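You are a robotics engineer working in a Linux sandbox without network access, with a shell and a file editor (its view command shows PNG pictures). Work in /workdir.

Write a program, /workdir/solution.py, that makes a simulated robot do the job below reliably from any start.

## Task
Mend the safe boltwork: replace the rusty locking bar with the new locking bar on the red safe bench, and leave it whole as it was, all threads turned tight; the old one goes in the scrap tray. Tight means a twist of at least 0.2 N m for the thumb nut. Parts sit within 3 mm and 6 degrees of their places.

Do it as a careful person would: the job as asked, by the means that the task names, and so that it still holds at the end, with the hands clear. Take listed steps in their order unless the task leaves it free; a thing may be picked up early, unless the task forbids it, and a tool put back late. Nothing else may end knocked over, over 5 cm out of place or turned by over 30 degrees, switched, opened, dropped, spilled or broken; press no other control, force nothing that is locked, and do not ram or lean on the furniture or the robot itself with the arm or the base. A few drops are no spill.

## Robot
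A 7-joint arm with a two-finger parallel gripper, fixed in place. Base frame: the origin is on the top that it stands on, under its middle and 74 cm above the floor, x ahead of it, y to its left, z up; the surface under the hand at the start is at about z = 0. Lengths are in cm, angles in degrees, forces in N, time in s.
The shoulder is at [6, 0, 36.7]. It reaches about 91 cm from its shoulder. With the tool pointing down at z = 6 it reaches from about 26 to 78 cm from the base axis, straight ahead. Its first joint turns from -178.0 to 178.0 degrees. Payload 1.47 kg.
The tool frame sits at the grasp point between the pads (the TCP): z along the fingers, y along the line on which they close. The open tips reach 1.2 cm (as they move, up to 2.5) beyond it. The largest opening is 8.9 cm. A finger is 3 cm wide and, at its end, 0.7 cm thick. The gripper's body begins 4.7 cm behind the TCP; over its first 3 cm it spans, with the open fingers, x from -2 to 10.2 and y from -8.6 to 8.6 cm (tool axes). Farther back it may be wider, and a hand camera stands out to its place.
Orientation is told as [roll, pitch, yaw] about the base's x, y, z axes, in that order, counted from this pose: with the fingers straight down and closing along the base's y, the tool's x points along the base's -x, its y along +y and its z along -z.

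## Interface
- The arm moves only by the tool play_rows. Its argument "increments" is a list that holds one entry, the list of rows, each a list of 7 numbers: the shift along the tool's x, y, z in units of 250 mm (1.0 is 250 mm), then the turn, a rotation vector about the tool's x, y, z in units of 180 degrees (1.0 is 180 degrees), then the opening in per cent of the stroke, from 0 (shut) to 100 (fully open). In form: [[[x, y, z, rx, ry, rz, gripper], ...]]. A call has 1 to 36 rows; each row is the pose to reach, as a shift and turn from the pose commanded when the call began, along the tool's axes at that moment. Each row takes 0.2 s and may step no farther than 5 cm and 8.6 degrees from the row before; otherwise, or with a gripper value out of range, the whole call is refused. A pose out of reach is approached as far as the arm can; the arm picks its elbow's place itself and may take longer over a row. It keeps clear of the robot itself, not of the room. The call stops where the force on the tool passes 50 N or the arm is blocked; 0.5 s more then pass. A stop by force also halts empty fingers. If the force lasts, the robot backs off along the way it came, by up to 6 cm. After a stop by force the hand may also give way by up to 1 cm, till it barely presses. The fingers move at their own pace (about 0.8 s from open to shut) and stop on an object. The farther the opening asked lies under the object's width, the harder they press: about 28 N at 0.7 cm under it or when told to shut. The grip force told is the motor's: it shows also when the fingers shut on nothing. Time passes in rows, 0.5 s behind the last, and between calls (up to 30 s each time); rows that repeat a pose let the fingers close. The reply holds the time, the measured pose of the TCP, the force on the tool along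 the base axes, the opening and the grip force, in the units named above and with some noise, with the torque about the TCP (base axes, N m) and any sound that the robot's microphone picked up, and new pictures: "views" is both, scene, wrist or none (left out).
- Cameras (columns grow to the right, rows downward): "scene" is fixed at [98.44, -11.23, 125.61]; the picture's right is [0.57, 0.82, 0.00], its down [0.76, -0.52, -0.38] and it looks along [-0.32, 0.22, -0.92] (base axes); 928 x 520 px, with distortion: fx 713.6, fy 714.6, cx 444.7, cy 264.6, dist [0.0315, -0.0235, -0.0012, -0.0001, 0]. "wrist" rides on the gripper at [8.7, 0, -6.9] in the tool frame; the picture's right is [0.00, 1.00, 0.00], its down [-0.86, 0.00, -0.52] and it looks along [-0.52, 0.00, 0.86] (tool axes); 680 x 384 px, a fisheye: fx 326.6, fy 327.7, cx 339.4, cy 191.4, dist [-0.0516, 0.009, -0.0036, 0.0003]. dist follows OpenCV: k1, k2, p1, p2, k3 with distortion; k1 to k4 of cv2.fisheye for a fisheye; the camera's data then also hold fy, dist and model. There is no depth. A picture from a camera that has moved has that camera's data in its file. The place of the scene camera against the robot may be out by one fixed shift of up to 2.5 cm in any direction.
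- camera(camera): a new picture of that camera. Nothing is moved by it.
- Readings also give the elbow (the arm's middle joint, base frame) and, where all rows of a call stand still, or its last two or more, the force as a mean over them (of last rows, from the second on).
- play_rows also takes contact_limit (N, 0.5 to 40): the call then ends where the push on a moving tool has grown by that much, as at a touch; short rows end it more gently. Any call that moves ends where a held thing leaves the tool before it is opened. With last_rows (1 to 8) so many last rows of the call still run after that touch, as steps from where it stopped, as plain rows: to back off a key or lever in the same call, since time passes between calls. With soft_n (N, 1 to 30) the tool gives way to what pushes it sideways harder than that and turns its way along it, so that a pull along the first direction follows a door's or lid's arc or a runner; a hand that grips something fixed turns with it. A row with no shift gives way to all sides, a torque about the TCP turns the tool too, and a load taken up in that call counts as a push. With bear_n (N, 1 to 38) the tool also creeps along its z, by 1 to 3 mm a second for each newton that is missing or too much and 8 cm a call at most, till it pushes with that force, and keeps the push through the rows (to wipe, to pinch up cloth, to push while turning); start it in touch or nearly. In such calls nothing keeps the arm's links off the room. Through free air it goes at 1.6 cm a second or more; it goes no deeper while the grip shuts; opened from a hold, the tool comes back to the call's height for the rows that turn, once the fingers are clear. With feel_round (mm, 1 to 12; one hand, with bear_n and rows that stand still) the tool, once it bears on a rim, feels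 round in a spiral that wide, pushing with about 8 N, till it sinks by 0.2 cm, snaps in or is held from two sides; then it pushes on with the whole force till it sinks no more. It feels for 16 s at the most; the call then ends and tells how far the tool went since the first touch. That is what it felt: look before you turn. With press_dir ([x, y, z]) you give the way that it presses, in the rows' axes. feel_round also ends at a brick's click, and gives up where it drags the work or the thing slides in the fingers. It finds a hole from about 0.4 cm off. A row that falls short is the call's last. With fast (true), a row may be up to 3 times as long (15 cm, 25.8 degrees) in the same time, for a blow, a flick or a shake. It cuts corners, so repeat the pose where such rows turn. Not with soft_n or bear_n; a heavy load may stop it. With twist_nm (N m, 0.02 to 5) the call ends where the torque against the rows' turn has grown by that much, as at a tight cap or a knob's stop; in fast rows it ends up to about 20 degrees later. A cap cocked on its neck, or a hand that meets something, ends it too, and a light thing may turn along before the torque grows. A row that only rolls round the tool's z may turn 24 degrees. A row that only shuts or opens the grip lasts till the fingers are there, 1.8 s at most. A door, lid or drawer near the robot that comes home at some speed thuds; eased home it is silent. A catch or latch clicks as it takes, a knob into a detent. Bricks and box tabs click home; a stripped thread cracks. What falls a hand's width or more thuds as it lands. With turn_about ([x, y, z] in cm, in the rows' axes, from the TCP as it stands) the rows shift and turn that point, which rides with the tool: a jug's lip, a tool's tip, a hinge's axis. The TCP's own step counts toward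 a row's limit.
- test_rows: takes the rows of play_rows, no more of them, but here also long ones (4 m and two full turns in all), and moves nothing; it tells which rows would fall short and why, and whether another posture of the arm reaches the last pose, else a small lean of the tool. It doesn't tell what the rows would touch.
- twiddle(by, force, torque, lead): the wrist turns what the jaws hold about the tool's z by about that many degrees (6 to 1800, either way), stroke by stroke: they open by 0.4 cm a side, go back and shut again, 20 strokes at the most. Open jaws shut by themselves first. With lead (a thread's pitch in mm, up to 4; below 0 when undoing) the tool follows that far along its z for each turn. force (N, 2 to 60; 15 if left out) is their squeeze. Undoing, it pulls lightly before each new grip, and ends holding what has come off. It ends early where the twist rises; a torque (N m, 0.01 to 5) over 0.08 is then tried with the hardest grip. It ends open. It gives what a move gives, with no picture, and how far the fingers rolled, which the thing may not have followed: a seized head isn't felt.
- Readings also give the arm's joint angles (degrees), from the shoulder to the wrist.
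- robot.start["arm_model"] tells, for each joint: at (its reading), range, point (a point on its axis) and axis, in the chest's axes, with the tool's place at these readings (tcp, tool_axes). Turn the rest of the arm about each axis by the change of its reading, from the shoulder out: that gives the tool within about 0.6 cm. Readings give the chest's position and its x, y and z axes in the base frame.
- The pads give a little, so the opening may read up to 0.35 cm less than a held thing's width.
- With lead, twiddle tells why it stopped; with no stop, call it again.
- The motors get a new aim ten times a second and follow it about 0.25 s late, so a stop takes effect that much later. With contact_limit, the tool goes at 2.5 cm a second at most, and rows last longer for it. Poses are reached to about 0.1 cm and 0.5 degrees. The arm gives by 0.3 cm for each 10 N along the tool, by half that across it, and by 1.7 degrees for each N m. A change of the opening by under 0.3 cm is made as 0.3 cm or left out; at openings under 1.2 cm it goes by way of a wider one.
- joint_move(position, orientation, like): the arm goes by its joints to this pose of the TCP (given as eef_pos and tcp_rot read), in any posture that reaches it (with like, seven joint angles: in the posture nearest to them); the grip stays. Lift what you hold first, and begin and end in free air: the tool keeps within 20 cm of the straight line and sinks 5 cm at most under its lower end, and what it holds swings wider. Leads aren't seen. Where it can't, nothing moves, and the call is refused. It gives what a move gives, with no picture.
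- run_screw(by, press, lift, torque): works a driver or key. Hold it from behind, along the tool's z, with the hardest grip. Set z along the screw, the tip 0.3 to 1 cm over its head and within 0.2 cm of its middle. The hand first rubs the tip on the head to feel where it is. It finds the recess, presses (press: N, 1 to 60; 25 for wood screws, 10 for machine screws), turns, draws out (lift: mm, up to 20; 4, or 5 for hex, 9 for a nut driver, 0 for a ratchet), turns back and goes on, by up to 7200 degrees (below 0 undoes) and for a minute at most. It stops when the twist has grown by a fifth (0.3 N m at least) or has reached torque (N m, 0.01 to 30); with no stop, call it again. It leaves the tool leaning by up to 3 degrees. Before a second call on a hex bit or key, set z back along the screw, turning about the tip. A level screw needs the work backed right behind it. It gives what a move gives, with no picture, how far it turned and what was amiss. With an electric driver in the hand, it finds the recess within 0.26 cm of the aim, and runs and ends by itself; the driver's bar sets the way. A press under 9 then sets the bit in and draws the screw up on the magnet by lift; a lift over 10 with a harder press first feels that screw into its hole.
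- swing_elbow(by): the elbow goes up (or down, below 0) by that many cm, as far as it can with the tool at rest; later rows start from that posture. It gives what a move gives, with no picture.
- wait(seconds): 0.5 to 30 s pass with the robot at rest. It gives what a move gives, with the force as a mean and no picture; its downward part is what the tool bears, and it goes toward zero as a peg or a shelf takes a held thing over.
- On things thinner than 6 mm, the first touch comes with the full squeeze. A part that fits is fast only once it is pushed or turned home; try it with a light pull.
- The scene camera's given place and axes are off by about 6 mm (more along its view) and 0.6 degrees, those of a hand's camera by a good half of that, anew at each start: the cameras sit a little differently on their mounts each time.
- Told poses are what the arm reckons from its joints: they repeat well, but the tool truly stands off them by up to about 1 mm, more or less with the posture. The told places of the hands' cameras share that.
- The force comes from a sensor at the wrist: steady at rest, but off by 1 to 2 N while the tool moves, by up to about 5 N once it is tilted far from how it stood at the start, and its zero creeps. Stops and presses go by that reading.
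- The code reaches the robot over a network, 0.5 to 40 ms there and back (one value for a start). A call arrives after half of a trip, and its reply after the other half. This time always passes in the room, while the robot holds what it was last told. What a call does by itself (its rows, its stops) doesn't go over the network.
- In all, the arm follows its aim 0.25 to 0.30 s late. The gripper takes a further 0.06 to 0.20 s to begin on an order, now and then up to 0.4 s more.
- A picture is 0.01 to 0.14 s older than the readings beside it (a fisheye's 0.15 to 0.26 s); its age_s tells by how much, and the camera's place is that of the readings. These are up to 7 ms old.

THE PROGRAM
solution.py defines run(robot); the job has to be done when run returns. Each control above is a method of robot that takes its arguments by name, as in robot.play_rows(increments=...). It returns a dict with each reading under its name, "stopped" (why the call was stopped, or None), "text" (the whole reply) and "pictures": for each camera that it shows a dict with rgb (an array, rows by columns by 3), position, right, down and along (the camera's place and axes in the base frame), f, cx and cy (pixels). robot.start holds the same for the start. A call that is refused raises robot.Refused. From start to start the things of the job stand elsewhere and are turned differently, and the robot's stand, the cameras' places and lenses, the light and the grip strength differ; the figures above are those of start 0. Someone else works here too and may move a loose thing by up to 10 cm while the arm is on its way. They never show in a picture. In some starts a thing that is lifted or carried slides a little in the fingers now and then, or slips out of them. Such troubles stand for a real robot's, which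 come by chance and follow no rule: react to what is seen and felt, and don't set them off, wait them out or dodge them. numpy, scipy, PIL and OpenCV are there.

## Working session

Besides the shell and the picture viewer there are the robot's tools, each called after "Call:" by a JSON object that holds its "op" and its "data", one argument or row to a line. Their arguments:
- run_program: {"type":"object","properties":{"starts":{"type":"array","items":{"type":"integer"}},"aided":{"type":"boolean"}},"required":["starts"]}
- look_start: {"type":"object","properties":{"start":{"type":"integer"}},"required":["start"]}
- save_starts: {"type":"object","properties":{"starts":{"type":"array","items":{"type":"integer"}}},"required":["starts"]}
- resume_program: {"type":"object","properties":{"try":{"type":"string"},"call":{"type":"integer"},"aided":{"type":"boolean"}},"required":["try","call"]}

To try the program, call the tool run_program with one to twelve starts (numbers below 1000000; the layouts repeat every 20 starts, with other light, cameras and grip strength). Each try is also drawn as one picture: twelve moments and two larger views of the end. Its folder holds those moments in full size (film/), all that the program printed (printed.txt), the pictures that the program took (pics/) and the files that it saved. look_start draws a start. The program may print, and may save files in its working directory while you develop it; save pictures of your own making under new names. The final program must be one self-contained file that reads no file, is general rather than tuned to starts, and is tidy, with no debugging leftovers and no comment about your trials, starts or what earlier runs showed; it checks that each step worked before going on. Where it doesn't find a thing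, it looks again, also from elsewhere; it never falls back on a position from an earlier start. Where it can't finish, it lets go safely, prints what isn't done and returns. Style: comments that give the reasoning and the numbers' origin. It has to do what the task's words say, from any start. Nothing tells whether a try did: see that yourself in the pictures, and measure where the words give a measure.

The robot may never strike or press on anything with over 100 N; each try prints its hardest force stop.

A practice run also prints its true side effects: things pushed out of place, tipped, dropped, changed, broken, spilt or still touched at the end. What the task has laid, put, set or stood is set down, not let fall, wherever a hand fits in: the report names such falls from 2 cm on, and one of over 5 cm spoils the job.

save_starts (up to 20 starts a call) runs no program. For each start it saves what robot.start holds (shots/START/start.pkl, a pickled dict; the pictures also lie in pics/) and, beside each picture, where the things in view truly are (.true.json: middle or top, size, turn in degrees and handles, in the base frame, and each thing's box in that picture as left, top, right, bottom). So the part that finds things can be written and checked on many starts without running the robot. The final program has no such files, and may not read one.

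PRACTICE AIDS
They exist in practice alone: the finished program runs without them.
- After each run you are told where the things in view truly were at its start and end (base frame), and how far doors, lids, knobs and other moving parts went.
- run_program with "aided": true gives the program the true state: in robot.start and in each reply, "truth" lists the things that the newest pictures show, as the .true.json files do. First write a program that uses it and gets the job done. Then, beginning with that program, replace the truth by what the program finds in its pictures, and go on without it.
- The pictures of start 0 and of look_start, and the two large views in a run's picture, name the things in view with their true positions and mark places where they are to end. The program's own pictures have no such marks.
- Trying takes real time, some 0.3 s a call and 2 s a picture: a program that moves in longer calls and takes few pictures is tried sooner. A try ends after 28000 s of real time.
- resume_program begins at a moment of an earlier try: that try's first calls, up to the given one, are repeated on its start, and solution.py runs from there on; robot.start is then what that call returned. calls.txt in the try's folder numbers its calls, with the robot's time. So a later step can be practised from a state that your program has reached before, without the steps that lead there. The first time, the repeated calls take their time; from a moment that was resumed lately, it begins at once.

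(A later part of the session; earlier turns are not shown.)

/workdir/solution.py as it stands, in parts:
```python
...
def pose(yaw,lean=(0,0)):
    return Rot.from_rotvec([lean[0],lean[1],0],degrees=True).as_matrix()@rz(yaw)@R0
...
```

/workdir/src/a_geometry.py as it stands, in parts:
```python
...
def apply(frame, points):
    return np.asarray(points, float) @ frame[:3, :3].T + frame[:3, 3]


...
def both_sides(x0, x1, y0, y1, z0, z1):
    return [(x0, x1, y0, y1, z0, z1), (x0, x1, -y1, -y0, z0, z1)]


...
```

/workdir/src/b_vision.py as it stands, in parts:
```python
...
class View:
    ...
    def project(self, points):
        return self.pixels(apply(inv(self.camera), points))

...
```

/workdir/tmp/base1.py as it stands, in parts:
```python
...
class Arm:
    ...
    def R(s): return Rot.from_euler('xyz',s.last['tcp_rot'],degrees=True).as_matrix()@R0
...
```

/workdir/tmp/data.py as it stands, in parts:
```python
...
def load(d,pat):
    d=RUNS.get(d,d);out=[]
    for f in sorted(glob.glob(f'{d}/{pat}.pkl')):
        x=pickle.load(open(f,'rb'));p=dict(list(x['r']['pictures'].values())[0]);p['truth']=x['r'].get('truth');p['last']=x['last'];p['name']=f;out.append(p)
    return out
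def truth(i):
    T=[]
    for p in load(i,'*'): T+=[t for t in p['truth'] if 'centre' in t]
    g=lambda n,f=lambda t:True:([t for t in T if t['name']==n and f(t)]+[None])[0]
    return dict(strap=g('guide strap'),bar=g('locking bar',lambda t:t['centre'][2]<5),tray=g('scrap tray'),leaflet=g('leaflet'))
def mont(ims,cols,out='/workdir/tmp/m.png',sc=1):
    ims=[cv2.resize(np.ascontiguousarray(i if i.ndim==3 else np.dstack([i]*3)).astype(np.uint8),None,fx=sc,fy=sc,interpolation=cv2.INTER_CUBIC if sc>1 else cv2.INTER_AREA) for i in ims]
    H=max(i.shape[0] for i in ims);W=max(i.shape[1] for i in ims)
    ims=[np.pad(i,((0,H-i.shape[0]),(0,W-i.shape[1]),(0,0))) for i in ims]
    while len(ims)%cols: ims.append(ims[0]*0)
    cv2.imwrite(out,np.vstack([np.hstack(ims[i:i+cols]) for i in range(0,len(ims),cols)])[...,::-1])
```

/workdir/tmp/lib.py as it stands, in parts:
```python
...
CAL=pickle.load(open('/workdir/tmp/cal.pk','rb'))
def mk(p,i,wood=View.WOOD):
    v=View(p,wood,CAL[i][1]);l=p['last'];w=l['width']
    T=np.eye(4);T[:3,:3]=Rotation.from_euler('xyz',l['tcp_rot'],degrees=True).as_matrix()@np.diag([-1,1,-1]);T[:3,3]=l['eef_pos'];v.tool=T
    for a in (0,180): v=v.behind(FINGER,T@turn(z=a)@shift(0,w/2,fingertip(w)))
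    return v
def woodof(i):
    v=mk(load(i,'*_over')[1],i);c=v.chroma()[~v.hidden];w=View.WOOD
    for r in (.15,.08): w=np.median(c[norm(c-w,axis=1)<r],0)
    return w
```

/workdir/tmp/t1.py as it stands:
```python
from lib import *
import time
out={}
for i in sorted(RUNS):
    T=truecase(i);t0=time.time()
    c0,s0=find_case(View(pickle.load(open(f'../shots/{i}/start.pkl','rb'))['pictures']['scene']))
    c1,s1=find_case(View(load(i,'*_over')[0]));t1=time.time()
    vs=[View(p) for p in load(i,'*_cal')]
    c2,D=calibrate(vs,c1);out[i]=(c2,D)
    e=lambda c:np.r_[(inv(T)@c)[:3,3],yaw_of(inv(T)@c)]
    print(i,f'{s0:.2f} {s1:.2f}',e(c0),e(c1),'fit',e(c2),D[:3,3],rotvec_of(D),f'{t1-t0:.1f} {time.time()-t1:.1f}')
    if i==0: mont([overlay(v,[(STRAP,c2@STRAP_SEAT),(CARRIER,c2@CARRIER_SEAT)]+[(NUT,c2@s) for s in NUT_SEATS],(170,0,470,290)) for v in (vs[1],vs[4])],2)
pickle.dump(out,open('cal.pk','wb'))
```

View /workdir/start0/pics/000_scene.png

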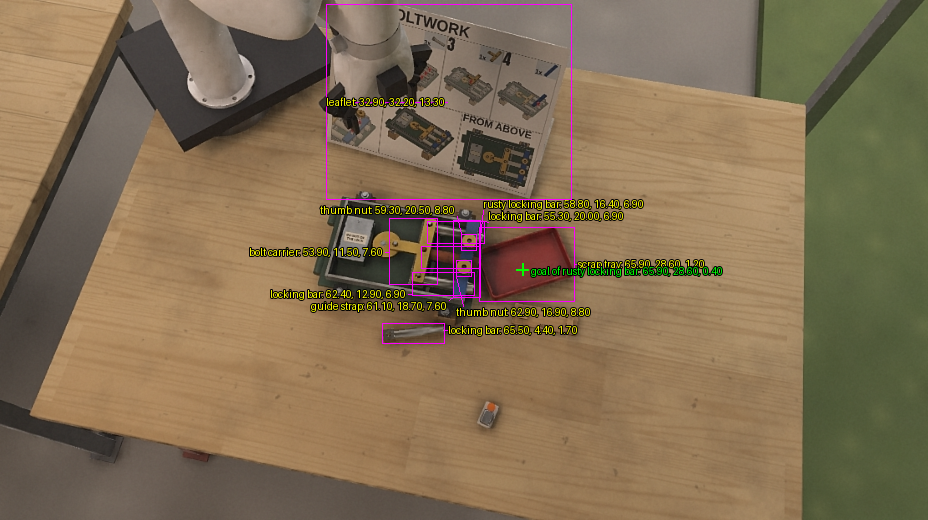

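```bash
cd /workdir/tmp && cat tab.py; python tab.py; cp cal.pk cal0.pk; python t1.py
```

```text
import json,pickle,numpy as np
for i in range(20):
    s=pickle.load(open(f'shots/{i}/start.pkl','rb'))
    th=[]
    for k in ['scene','wrist']:
        th+=json.load(open(f'shots/{i}/pics/000_{k}.true.json'))['things']
    st=[t for t in th if t['name']=='guide strap'][0]
    a=np.radians(st['yaw']);R=np.array([[np.cos(a),np.sin(a)],[-np.sin(a),np.cos(a)]]);o=np.array(st['centre'][:2])
    L=lambda p:np.round(R@(np.array(p[:2])-o),1)
    out=f"{i} yaw {st['yaw']} strap {o} r={np.hypot(*o):.0f} base {L([0,0])} hand {L(s['eef_pos'])}"
    seen=set()
    for t in th:
        if 'centre' not in t or t['name'] in seen: continue
        if t['name']=='locking bar' and t['centre'][2]<5:
            seen.add(t['name']); out+=f"\n    bar {L(t['centre'])} r={np.hypot(*t['centre'][:2]):.0f} z{t['centre'][2]} yaw {(t['yaw']-st['yaw']+180)%360-180} tilt {t['tilt']} {t['size']} {t['foot_top_z']}"
        elif t['name'] in('scrap tray','leaflet') or t['name'].startswith('motor'):
            seen.add(t['name']); out+=f" |{t['name']} {L(t['centre'])} {(t['yaw']-st['yaw']+180)%360-180}"
            if t['name'].startswith('motor'): out+=str(t['size'])
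    print(out)
0 0.85 0.92 [-0.28  2.97  0.   -0.  ] [ 0.28  0.71  0.   -0.  ] fit [-0.06 -0.04 -0.06  0.04] [ 0.29  0.23 -0.06] [-0.08  0.36  0.37] 2.7 0.4
1 0.90 0.91 [ 0.2 -1.2  0.   0. ] [1.  0.4 0.  0. ] fit [-0.02 -0.09 -0.05  0.48] [0.09 0.39 0.03] [-0.52  0.29 -0.29] 2.6 0.4
2 0.90 0.95 [ 0.8 -1.4  0.   0. ] [-0.4 -0.2  0.   0. ] fit [-0.04 -0.03 -0.06 -0.4 ] [ 0.08 -0.37 -0.13] [-0.03 -0.21  0.57] 2.6 0.4
3 0.92 0.90 [0.  0.6 0.  0. ] [0.  0.2 0.  0. ] fit [ 0.01 -0.09 -0.11 -0.5 ] [-0.02 -0.25 -0.21] [-0.22 -0.26  0.2 ] 2.5 0.4
4 0.90 0.91 [ 0.57  1.13  0.   -0.  ] [ 0.28  0.28  0.   -0.  ] fit [-0.05 -0.07  0.01 -0.18] [ 0.28  0.02 -0.18] [-0.53 -0.07  0.14] 2.6 0.4
5 0.86 0.92 [ 0.78 -1.34  0.   -0.  ] [-0.35  0.35  0.   -0.  ] fit [-0.07  0.05 -0.03 -0.11] [ 0.28 -0.32  0.2 ] [0.04 0.06 0.03] 2.7 0.4
6 0.90 0.92 [ 0.4 -0.6  0.   0. ] [0.  0.2 0.  0. ] fit [ 0.04 -0.04 -0.04 -0.13] [-0.02 -0.24  0.1 ] [-0.01  0.11  0.48] 2.6 0.4
7 0.90 0.92 [-3.  -0.8  0.   0. ] [-0.2 -0.4  0.   0. ] fit [ 0.04 -0.02 -0.02  0.32] [-0.14 -0.28 -0.16] [-0.21 -0.02 -0.27] 2.5 0.4
8 0.88 0.89 [-0.28 -0.28  0.   -0.  ] [-0.28  0.28  0.   -0.  ] fit [-0.08 -0.07 -0.02 -0.11] [ 0.05 -0.02 -1.05] [ 0.18 -0.06  0.34] 2.5 0.4
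9 0.86 0.88 [-0.4  1.4  0.   0. ] [-0.   0.2  0.   0. ] fit [-0.01 -0.01 -0.08 -0.2 ] [ 0.08  0.09 -0.61] [-0.08 -0.02  0.17] 2.7 0.4
10 0.92 0.94 [ 0.07  0.49  0.   -0.  ] [ 0.35  0.78  0.   -0.  ] fit [ 0.06 -0.05 -0.03 -0.31] [0.55 0.51 0.09] [0.22 0.19 0.1 ] 2.4 0.4
12 0.83 0.94 [1.4 0.8 0.  0. ] [-0.2  0.   0.   0. ] fit [ 0.   -0.04 -0.07 -0.48] [ 0.03 -0.23  0.15] [ 0.15 -0.34  0.29] 2.6 0.4
15 0.91 0.93 [0.6 0.6 0.  0. ] [-0.2  0.6  0.   0. ] fit [-0.03  0.04 -0.03  0.13] [ 0.19 -0.26  0.39] [ 0.03  0.35 -0.3 ] 2.6 0.4
16 0.90 0.90 [ 0.57  2.12  0.   -0.  ] [-0.28  0.14  0.   -0.  ] fit [-0.05 -0.03 -0.05 -0.49] [ 0.13 -0.2  -0.61] [-0.13 -0.35  0.58] 2.6 0.4
17 0.91 0.92 [ 1.91  0.92  0.   -0.  ] [ 0.49 -0.49  0.   -0.  ] fit [ 0.08  0.04 -0.15  0.21] [-0.15  0.19  0.78] [-0.09 -0.23 -0.16] 2.7 0.4
18 0.88 0.90 [ 0.85  2.12  0.   -0.  ] [-0.57  0.14  0.   -0.  ] fit [-0.06  0.04 -0.09 -0.1 ] [ 0.03 -0.56 -0.15] [-0.19  0.12  0.08] 2.7 0.4Traceback (most recent call last):
  File "/workdir/tmp/tab.py", line 3, in <module>
    s=pickle.load(open(f'shots/{i}/start.pkl','rb'))
                  ~~~~^^^^^^^^^^^^^^^^^^^^^^^^^^^^^
FileNotFoundError: [Errno 2] No such file or directory: 'shots/0/start.pkl'
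```

```bash
cd /workdir && cat shots/0/pics/*scene.true.json | head -c 3000; ls runs/003_start0 runs/004_start0 | head -150 | tr '\n' ' '; nproc; free -g
```

```text
{"time_s": 0.0, "things": [{"name": "locking bar", "centre": [62.4, 12.9, 6.9], "size": [10.8, 2.0, 3.3], "yaw": 45.0, "tilt": 0, "foot_top_z": [5.2, 8.5], "box": [412, 272, 474, 295]}, {"name": "locking bar", "centre": [65.5, 4.4, 1.7], "size": [10.8, 2.0, 3.3], "yaw": 65.0, "tilt": 0, "foot_top_z": [0.0, 3.3], "box": [382, 323, 444, 343]}, {"name": "locking bar", "centre": [55.3, 20.0, 6.9], "size": [10.8, 2.0, 3.3], "yaw": 45.0, "tilt": 0, "foot_top_z": [5.2, 8.5], "box": [427, 221, 484, 243]}, {"name": "bolt carrier", "centre": [53.9, 11.5, 7.6], "size": [7.3, 12.4, 0.7], "yaw": 45.0, "tilt": 0, "foot_top_z": [7.2, 7.9], "box": [389, 218, 437, 284]}, {"name": "guide strap", "centre": [61.1, 18.7, 7.6], "size": [2.2, 14.4, 0.7], "yaw": 45.0, "tilt": 0, "foot_top_z": [7.3, 8.0], "box": [453, 220, 480, 297]}, {"name": "thumb nut", "centre": [62.9, 16.9, 8.8], "size": [2.6, 2.6, 1.6], "yaw": 45.0, "tilt": 0, "foot_top_z": [8.0, 9.6], "box": [456, 260, 471, 276]}, {"name": "thumb nut", "centre": [59.3, 20.5, 8.8], "size": [2.6, 2.6, 1.6], "yaw": 45.0, "tilt": 0, "foot_top_z": [8.0, 9.6], "box": [461, 234, 476, 250]}, {"name": "rusty locking bar", "centre": [58.8, 16.4, 6.9], "size": [10.8, 2.0, 3.3], "yaw": 45.0, "tilt": 0, "foot_top_z": [5.2, 8.5], "box": [421, 246, 479, 268]}, {"name": "scrap tray", "top": [65.9, 28.6, 0.4], "size": [15.2, 9.2], "yaw": -106.0}, {"name": "leaflet", "centre": [32.9, 32.2, 13.3], "size": [42.0, 19.3, 26.5], "yaw": 38.0, "tilt": 0, "foot_top_z": [0.0, 26.5], "box": [326, 4, 571, 199]}, {"name": "scrap tray", "centre": [65.9, 28.6, 1.2], "size": [16.0, 10.0, 2.4], "yaw": -106.0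, "tilt": 0, "foot_top_z": [0.0, 2.4], "box": [479, 227, 574, 301]}]}runs/003_start0: 001_over.pkl 002_sc.pkl 003_cal.pkl 004_cal.pkl 005_cal.pkl 006_cal.pkl 007_cal.pkl 008_cal.pkl 009_nutabove.pkl 010_nutat.pkl 011_nutoff.pkl 012_nutheld.pkl 013_nutheld.pkl 014_nuttable.pkl 015_nutabove.pkl 016_nutat.pkl 017_nutoff.pkl 018_nutheld.pkl 019_nutheld.pkl 020_nuttable.pkl 021_strap.pkl 022_strapat.pkl 023_strapgrip.pkl 024_strapheld.pkl 025_strapheld.pkl 026_straptable.pkl 027_carrier.pkl 028_carrierat.pkl 029_carriergrip.pkl 030_carrierheld.pkl 031_carrierheld.pkl 032_carriertable.pkl 033_bars.pkl 034_bar.pkl 035_barat.pkl 036_bargrip.pkl 037_barheld.pkl 038_barheld.pkl 039_tray.pkl 040_empty.pkl 041_empty.pkl 042_empty.pkl 043_empty.pkl 044_empty.pkl 045_empty.pkl 046_empty.pkl calls.txt film film.png pics printed.txt solution.py  runs/004_start0: 001_over.pkl 002_over.pkl 003_at.pkl 004_grip.pkl 005_held.pkl 006_sc.pkl 007_pre.pkl 008_put.pkl 009_tr.pkl 010_over.pkl 011_over.pkl 012_at.pkl 013_grip.pkl 014_held.pkl 015_pre.pkl 016_put.pkl 017_tr.pkl 018_over.pkl 019_over.pkl 020_at.pkl 021_grip.pkl 022_held.pkl 023_pre.pkl 024_put.pkl 025_tr.pkl 026_over.pkl 027_over.pkl 028_at.pkl 029_grip.pkl 030_held.pkl 031_pre.pkl 032_put.pkl 033_tr.pkl 034_tr.pkl 035_tr.pkl 036_tr.pkl 037_tr.pkl 038_over.pkl 039_over.pkl 040_at.pkl 041_grip.pkl 042_held.pkl 043_pre.pkl 044_put.pkl 045_tr.pkl 046_tr.pkl 047_tr.pkl 048_tr.pkl 049_tr.pkl 050_tr.pkl calls.txt film film.png pics printed.txt solution.py 2
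               total        used        free      shared  buff/cache   available
Mem:               3           0           3           0           0           3
Swap:              0           0           0
```

```bash
cd /workdir && python tmp/tab.py | sed 's/ \[10.8, 2.0, 3.3\]//' ; python - <<'E'
import json,numpy as np
for i in range(20):
    th=[]
    for k in ['scene','wrist']: th+=json.load(open(f'shots/{i}/pics/000_{k}.true.json'))['things']
    st=[t for t in th if t['name']=='guide strap'][0]
    a=np.radians(st['yaw']);R=np.array([[np.cos(a),np.sin(a)],[-np.sin(a),np.cos(a)]]);o=np.array(st['centre'][:2])
    r=[t for t in th if t['name'].startswith('rusty')]
    print(i,[np.round(R@(np.array(t['centre'][:2])-o),1).tolist() for t in r[:1]],end='; ')
E
```

```text
0 yaw 45.0 strap [61.1 18.7] r=64 base [-56.4  30. ] hand [-15.    8.5]
    bar [ -7.  -13.2] r=66 z1.7 yaw 20.0 tilt 0 [0.0, 3.3] |leaflet [-10.4  29.5] -7.0 |scrap tray [10.4  3.6] -151.0
1 yaw 90.0 strap [30.  56.4] r=64 base [-56.4  30. ] hand [-5.8 46.5]
    bar [ 11.  -11.3] r=79 z1.7 yaw -42.0 tilt 0 [0.0, 3.3] |leaflet [-10.6  30.1] 3.0
2 yaw 0.0 strap [ 56.4 -30. ] r=64 base [-56.4  30. ] hand [-16.5  34.7]
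    bar [ -4.  -14.9] r=69 z1.7 yaw 168.0 tilt 0 [0.0, 3.3] |leaflet [ 8.5 32.5] 8.0
3 yaw 90.0 strap [25.  51.4] r=57 base [-51.4  25. ] hand [-21.   -0.9]
    bar [  3.9 -15.5] r=69 z1.7 yaw -59.0 tilt 0 [0.0, 3.3] |scrap tray [9.3 8.7] 179.0
4 yaw 45.0 strap [54.  25.8] r=60 base [-56.4  19.9] hand [-31.9 -19.3]
    bar [  9.5 -14.8] r=75 z1.7 yaw 55.0 tilt 0 [0.0, 3.3]
5 yaw -45.0 strap [ 54.  -18.7] r=57 base [-51.4 -25. ] hand [-22.3  11. ]
    bar [ 11.5 -12.7] r=64 z2.0 yaw 96.0 tilt 3 [0.0, 3.9] |leaflet [-1.4 37.1] -3.0
6 yaw 90.0 strap [25.  51.4] r=57 base [-51.4  25. ] hand [-16.3  11.5]
    bar [-10.3 -11.3] r=55 z1.7 yaw -170.0 tilt 0 [0.0, 3.3] |leaflet [-0.6 33.1] 1.0
7 yaw 0.0 strap [ 51.4 -25. ] r=57 base [-51.4  25. ] hand [-5.6 31.6]
    bar [ 20.1 -10.5] r=80 z1.7 yaw -13.0 tilt 0 [0.0, 3.3] |leaflet [ 9.1 25.6] -1.0 |scrap tray [13.5  5.6] 20.0
8 yaw 45.0 strap [32.8 47. ] r=57 base [-56.4 -10. ] hand [-16.5 -33.4]
    bar [  6.7 -12.8] r=63 z1.7 yaw 26.0 tilt 0 [0.0, 3.3] |motor block [  8.6 -25. ] -14.0[2.4, 4.0, 2.1]
9 yaw 0.0 strap [56.4 20. ] r=60 base [-56.4 -20. ] hand [-39.6  13.6]
    bar [-4.6 13.9] r=62 z1.7 yaw 151.0 tilt 0 [0.0, 3.3] |leaflet [-9.7 32.4] 3.0
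10 yaw 45.0 strap [57.5 22.2] r=62 base [-56.4  25. ] hand [-37.1 -12.4]
    bar [16.8 -6.9] r=80 z2.2 yaw 135.0 tilt 11 [0.4, 4.0]
11 yaw 45.0 strap [61.1 18.7] r=64 base [-56.4  30. ] hand [-30.2  -8.2]
    bar [  9.3 -15.1] r=80 z1.7 yaw 158.0 tilt 0 [0.0, 3.3]
12 yaw 90.0 strap [20.  56.4] r=60 base [-56.4  20. ] hand [-27.4 -24.8]
    bar [ 20.3 -14.3] r=84 z1.7 yaw -14.0 tilt 0 [0.0, 3.3]
13 yaw 45.0 strap [57.5 22.2] r=62 base [-56.4  25. ] hand [-29.6 -12.8]
    bar [ -3.6 -14.8] r=66 z1.7 yaw -48.0 tilt 0 [0.0, 3.3]
14 yaw 45.0 strap [32.8 47. ] r=57 base [-56.4 -10. ] hand [-13.6  -6.1]
    bar [  1.5 -15.6] r=58 z1.7 yaw 154.0 tilt 0 [0.0, 3.3] |scrap tray [12.9  5.1] -39.0 |motor block [  8.6 -25. ] -14.0[2.4, 4.0, 2.1]
15 yaw 90.0 strap [25.  56.4] r=62 base [-56.4  25. ] hand [-4.6 37.1]
    bar [ 8.5 -7.9] r=73 z1.7 yaw -66.0 tilt 0 [0.0, 3.3] |leaflet [-9.4 27.8] -1.0 |scrap tray [12.6  7.8] 29.0
16 yaw 45.0 strap [61.1 18.7] r=64 base [-56.4  30. ] hand [-17.4  41. ]
    bar [ 15.2 -11.5] r=83 z1.9 yaw -139.0 tilt 5 [-0.1, 4.0] |leaflet [-3.8 32.8] 6.0
17 yaw -45.0 strap [ 32.8 -39.9] r=52 base [-51.4   5. ] hand [-10.8 -11.5]
    bar [14.2 -2.9] r=66 z1.5 yaw -37.0 tilt 90 [0.0, 3.0] |motor block [  8.6 -25. ] -14.0[2.4, 4.0, 2.1]
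18 yaw -45.0 strap [ 18.7 -61.1] r=64 base [-56.4  30. ] hand [-25.7   7. ]
    bar [ -5.4 -14. ] r=67 z1.7 yaw 104.0 tilt 0 [0.0, 3.3] |leaflet [ 3.  30.3] -13.0
19 yaw 0.0 strap [ 56.4 -35. ] r=66 base [-56.4  35. ] hand [-29.9  -4.8]
    bar [  2.6 -15.8] r=78 z1.7 yaw -134.0 tilt 0 [0.0, 3.3]
0 [[-3.3, 0.0]]; 1 [[-3.2, -0.0]]; 2 [[-3.2, 0.0]]; 3 [[-3.2, -0.0]]; 4 [[-3.2, -0.1]]; 5 [[-3.2, 0.1]]; 6 [[-3.2, -0.0]]; 7 [[-3.2, 0.0]]; 8 [[-3.3, -0.0]]; 9 [[-3.2, 0.0]]; 10 [[-3.1, 0.0]]; 11 [[-3.3, 0.0]]; 12 [[-3.2, -0.0]]; 13 [[-3.1, 0.0]]; 14 [[-3.3, -0.0]]; 15 [[-3.2, -0.0]]; 16 [[-3.3, 0.0]]; 17 [[-3.2, 0.1]]; 18 [[-3.3, 0.0]]; 19 [[-3.2, 0.0]]; 
```

```bash
cd /workdir/tmp && cat > t5.py <<'E'
from lib import *
w=woodof(0);d='../runs/003_start0';e='../runs/004_start0'
ims=[]
for p in load(d,'009*')+load(d,'010*')+load(d,'012*')+load(d,'014*')+load(e,'027*')+load(e,'028*')+load(e,'031*')+load(e,'032*'):
    ims.append(p['rgb'][130:384,240:440])
mont(ims,4,sc=2)
E
python t5.py
```

```text
(no output)
```

View /workdir/tmp/m.png

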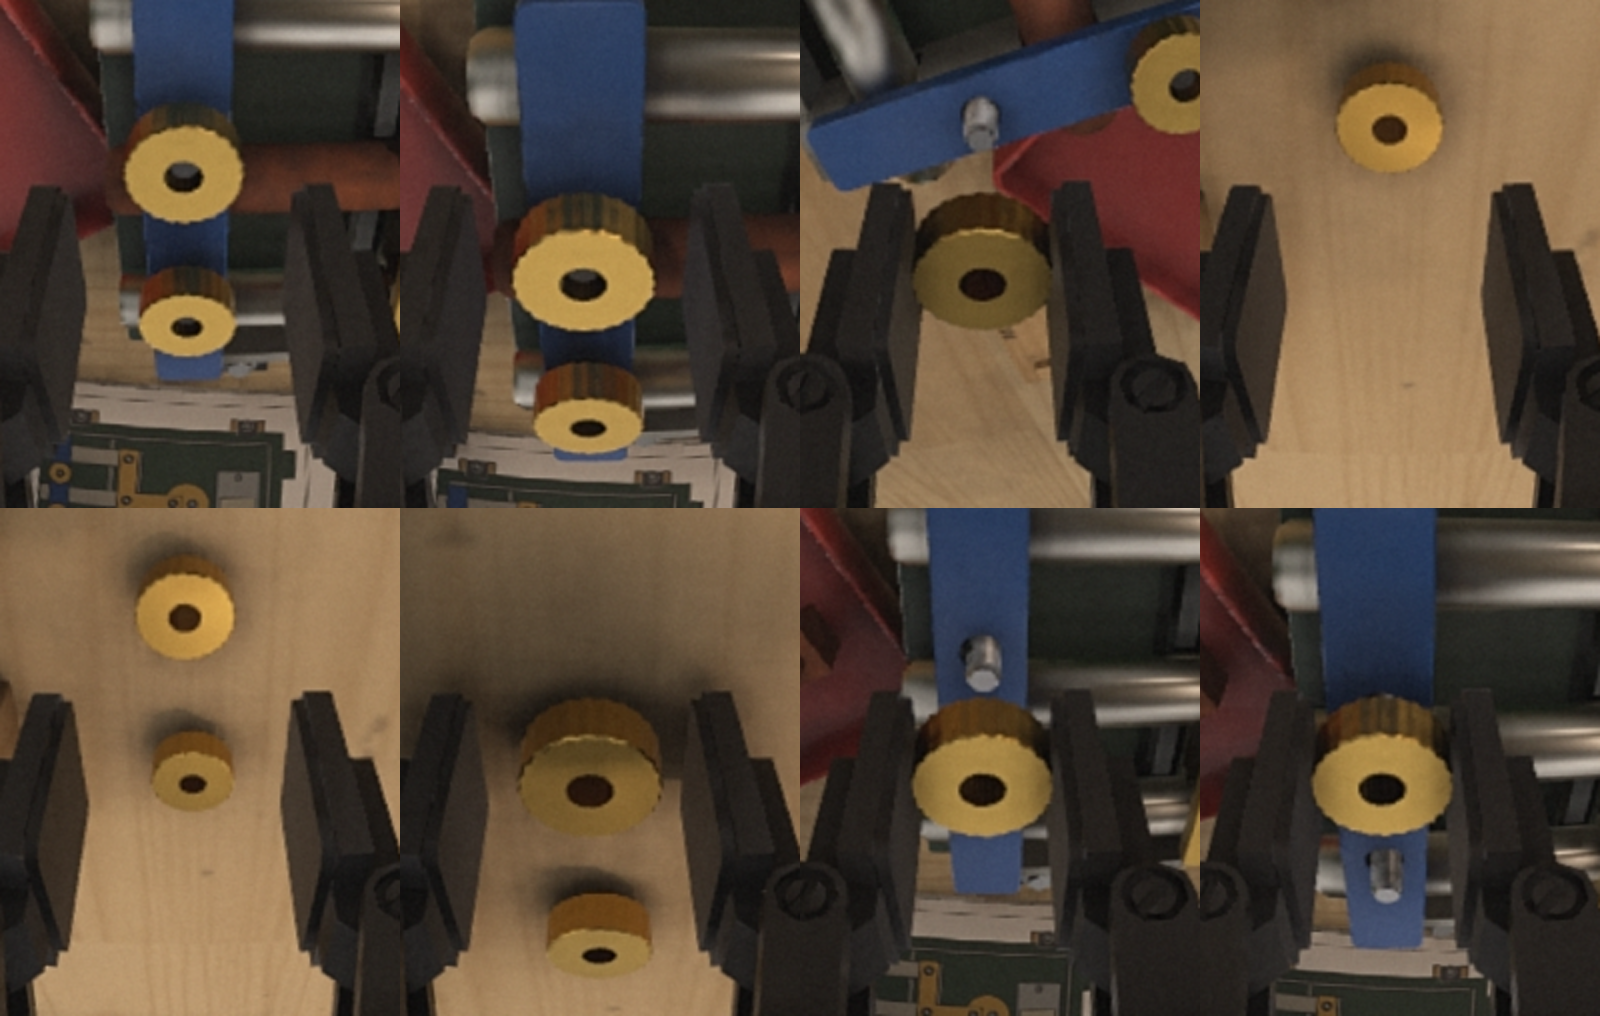

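```bash
cd /workdir/tmp && cat >> lib.py <<'E'
def truebar(i):
    t=truth(i)['bar'];c=np.array(t['centre'],float)
    if t['tilt']<45: c[2]-=.65
    return pose(c,(0,0,t['yaw']))
E
cat > t5.py <<'E'
from lib import *
ims=[]
for i in (0,5,6,10,12,17,18,9):
    b=truebar(i)
    for p in load(i,'*_bar')[1:]+load(i,'*_barax')[:1]:
        v=mk(p,i);c=v.project(b[:3,3]).astype(int);x=int(np.clip(c[0]-130,0,420));y=int(np.clip(c[1]-130,0,124))
        ims.append(p['rgb'][y:y+260,x:x+260])
mont(ims,6,sc=1.1)
E
python t5.py; sed -n '/def run/,$p' ../runs/006_start10/solution.py
```

```text
def run(robot):
    a=Arm(robot)
    T=robot.start['truth']
    st=[t for t in T if t['name']=='guide strap'][0]
    bar=[t for t in T if t['name']=='locking bar' and t['centre'][2]<5][0]
    o=np.array(st['centre']);o[2]=0;C=rz(st['yaw'])
    W=lambda *p:o+C@np.array(p,float)
    O=lambda y,t=0:C@rz(y)@ry(t)@R0
    a.move([*a.p[:2],42])
    a.jmove(W(-4,0,40),O(180,25));a.move(hold=2);a.pic('over')
    for p in [(-14,-18,38),(4,-12,36)]:
        go(a,W(*p),O(180,25));a.pic('over')
    go(a,W(-5,0,24),O(180));a.pic('cal')
    for p,yaw,tilt in [((-5,-1,14),90,0),((-5,3,14),90,25),((-8,0,14),180,25),((-4,0,14),180,0),((-5,1,14),-90,0)]:
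        go(a,W(*p),O(yaw,tilt));a.pic('cal')
    P=np.array(bar['centre']);b=bearing(P)
    for dy in (110,180,250):
        go(a,*view(P,b+dy,(0,0,11)));a.pic('bar')
    go(a,*view(P,bar['yaw']+180,(0,0,11)),w=3.4);a.pic('barax')
    sc=robot.start['pictures']['scene']
    if False:
        go(a,W(-8,0,20),O(180));go(a,W(-8,0,40),O(180))
        p=sc['position']+sc['along']*42+sc['down']*9
        x=-sc['along'];z=sc['down'];R=np.stack([x,np.cross(z,x),z],1)
        go(a,p,R)
        for w in (8.9,3.4,2,0):
            a.move(w=w,hold=3);a.pic('g','scene')
        a.move(w=3.4)
        for d in (90,180,270):
            go(a,p,R@rz(d));a.pic('g','scene')
```

View /workdir/tmp/m.png

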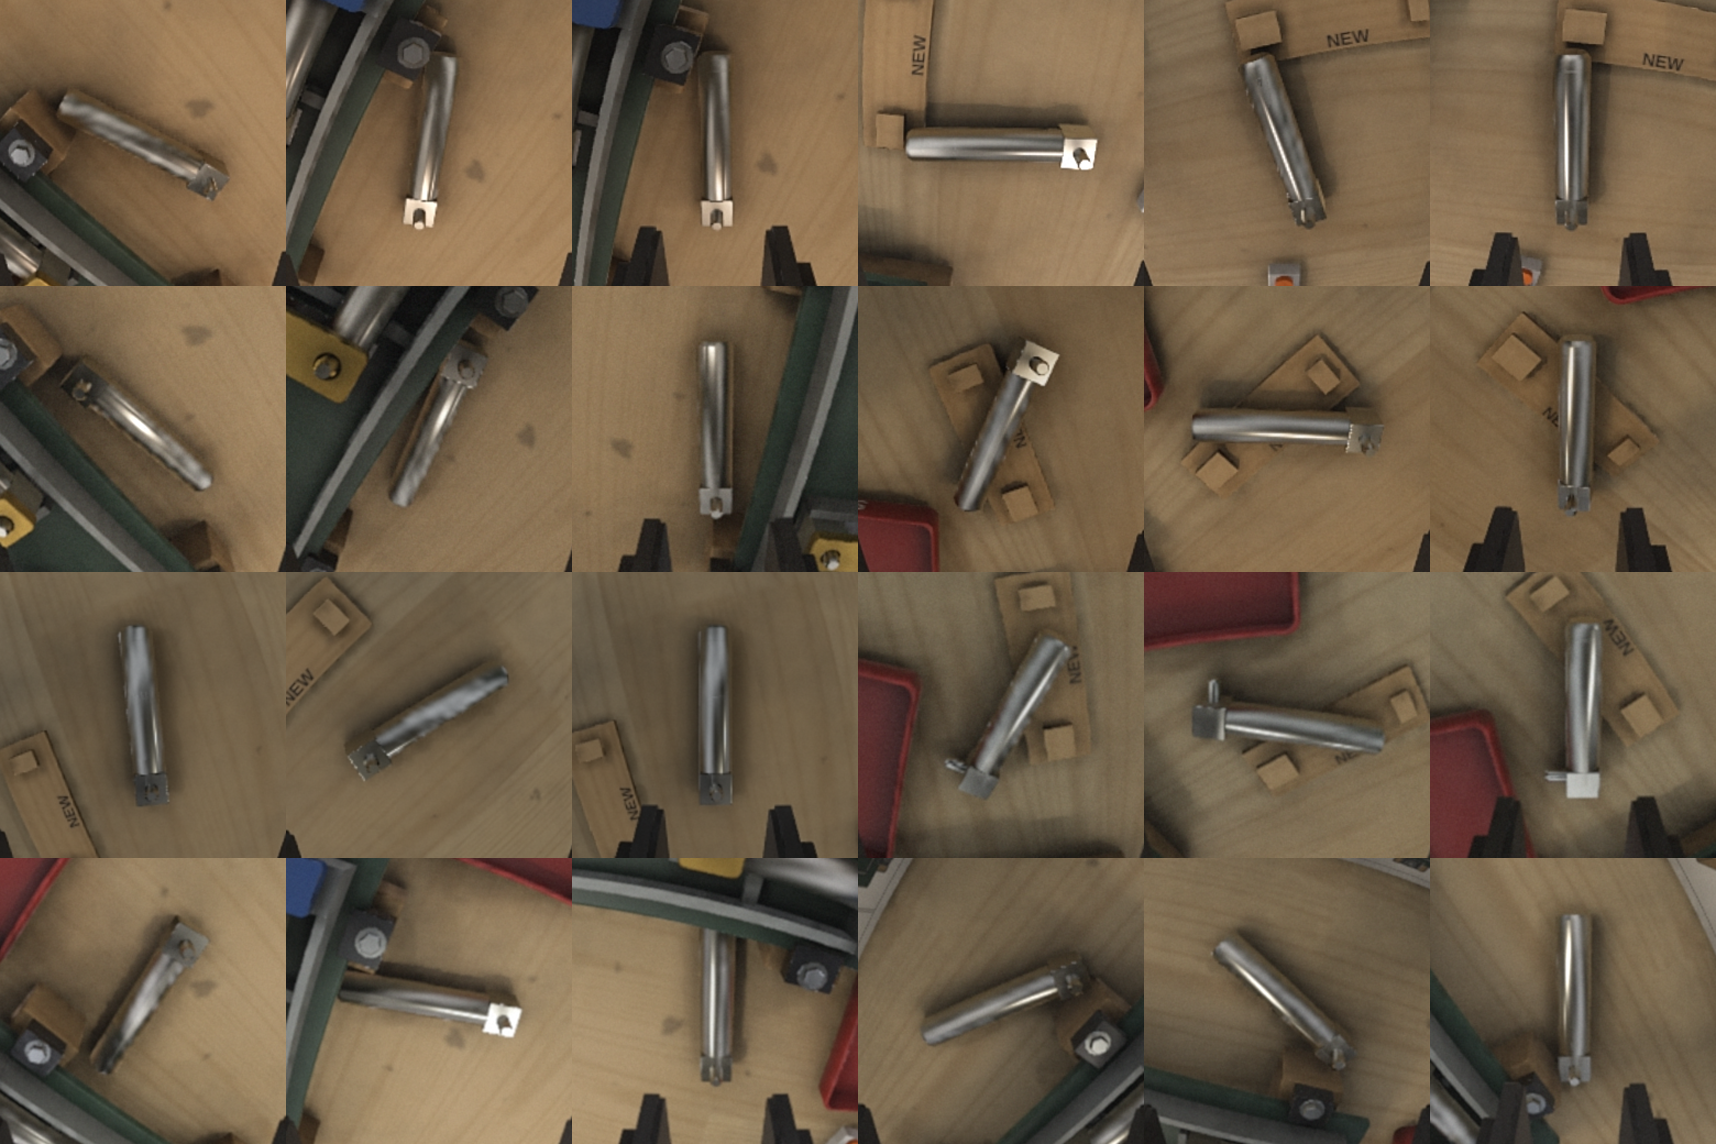

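```bash
cd /workdir/tmp && cat >> lib.py <<'E'
def wire(v,frame,boxes,sc=3,crop=None,im=None):
    if im is None: im=cv2.resize(np.clip(v.rgb*1.4,0,255).astype(np.uint8),None,fx=sc,fy=sc,interpolation=cv2.INTER_CUBIC)
    for b in boxes:
        C=np.array(list(itertools.product(b[:2],b[2:4],b[4:])),float)
        for i,j in itertools.combinations(range(8),2):
            if (C[i]!=C[j]).sum()==1:
                q=(v.project(apply(frame,np.linspace(C[i],C[j],12)))+.5)*sc-.5
                cv2.polylines(im,[np.round(q).astype(np.int32)],False,(0,255,0),1)
    if crop is not None:
        c=v.project(apply(frame,crop[0])).astype(int);x=int(np.clip(c[0]-crop[1]//2,0,v.rgb.shape[1]-crop[1]));y=int(np.clip(c[1]-crop[2]//2,0,v.rgb.shape[0]-crop[2]))
        im=im[int(y*sc):int((y+crop[2])*sc),int(x*sc):int((x+crop[1])*sc)]
    return im
E
cat > t5.py <<'E'
from lib import *
ims=[]
F=both_sides(-3.4,-0.4,6.0,10.8,0,3.3)+both_sides(-3.2,-.6,9.1,10.8,3.3,4.2)+both_sides(-3.0,-.8,8.2,10.7,4.2,4.7)+both_sides(-22.4,-19.4,6.0,10.8,0,3.3)
for i,k,y in ((0,0,-1),(0,1,-1),(18,0,-1),(18,1,-1),(9,1,1),(9,2,1)):
    v=mk(load(i,'*_bar')[k],i);ims.append(wire(v,CAL[i][0],F,3,((-2,10*y,2),140,140)))
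R=[(10,22,-8.2,-4.4,0,.4),(10.6,12.6,-7.3,-5.3,.4,1.1),(19.4,21,-7.3,-5.3,.4,1.1)]
for i,k in ((10,1),(17,1),(17,2)):
    v=mk(load(i,'*_bar')[k],i);ims.append(wire(v,CAL[i][0],R,2,((16,-6.3,0),210,210)))
mont(ims,3)
E
python t5.py
```

```text
(no output)
```

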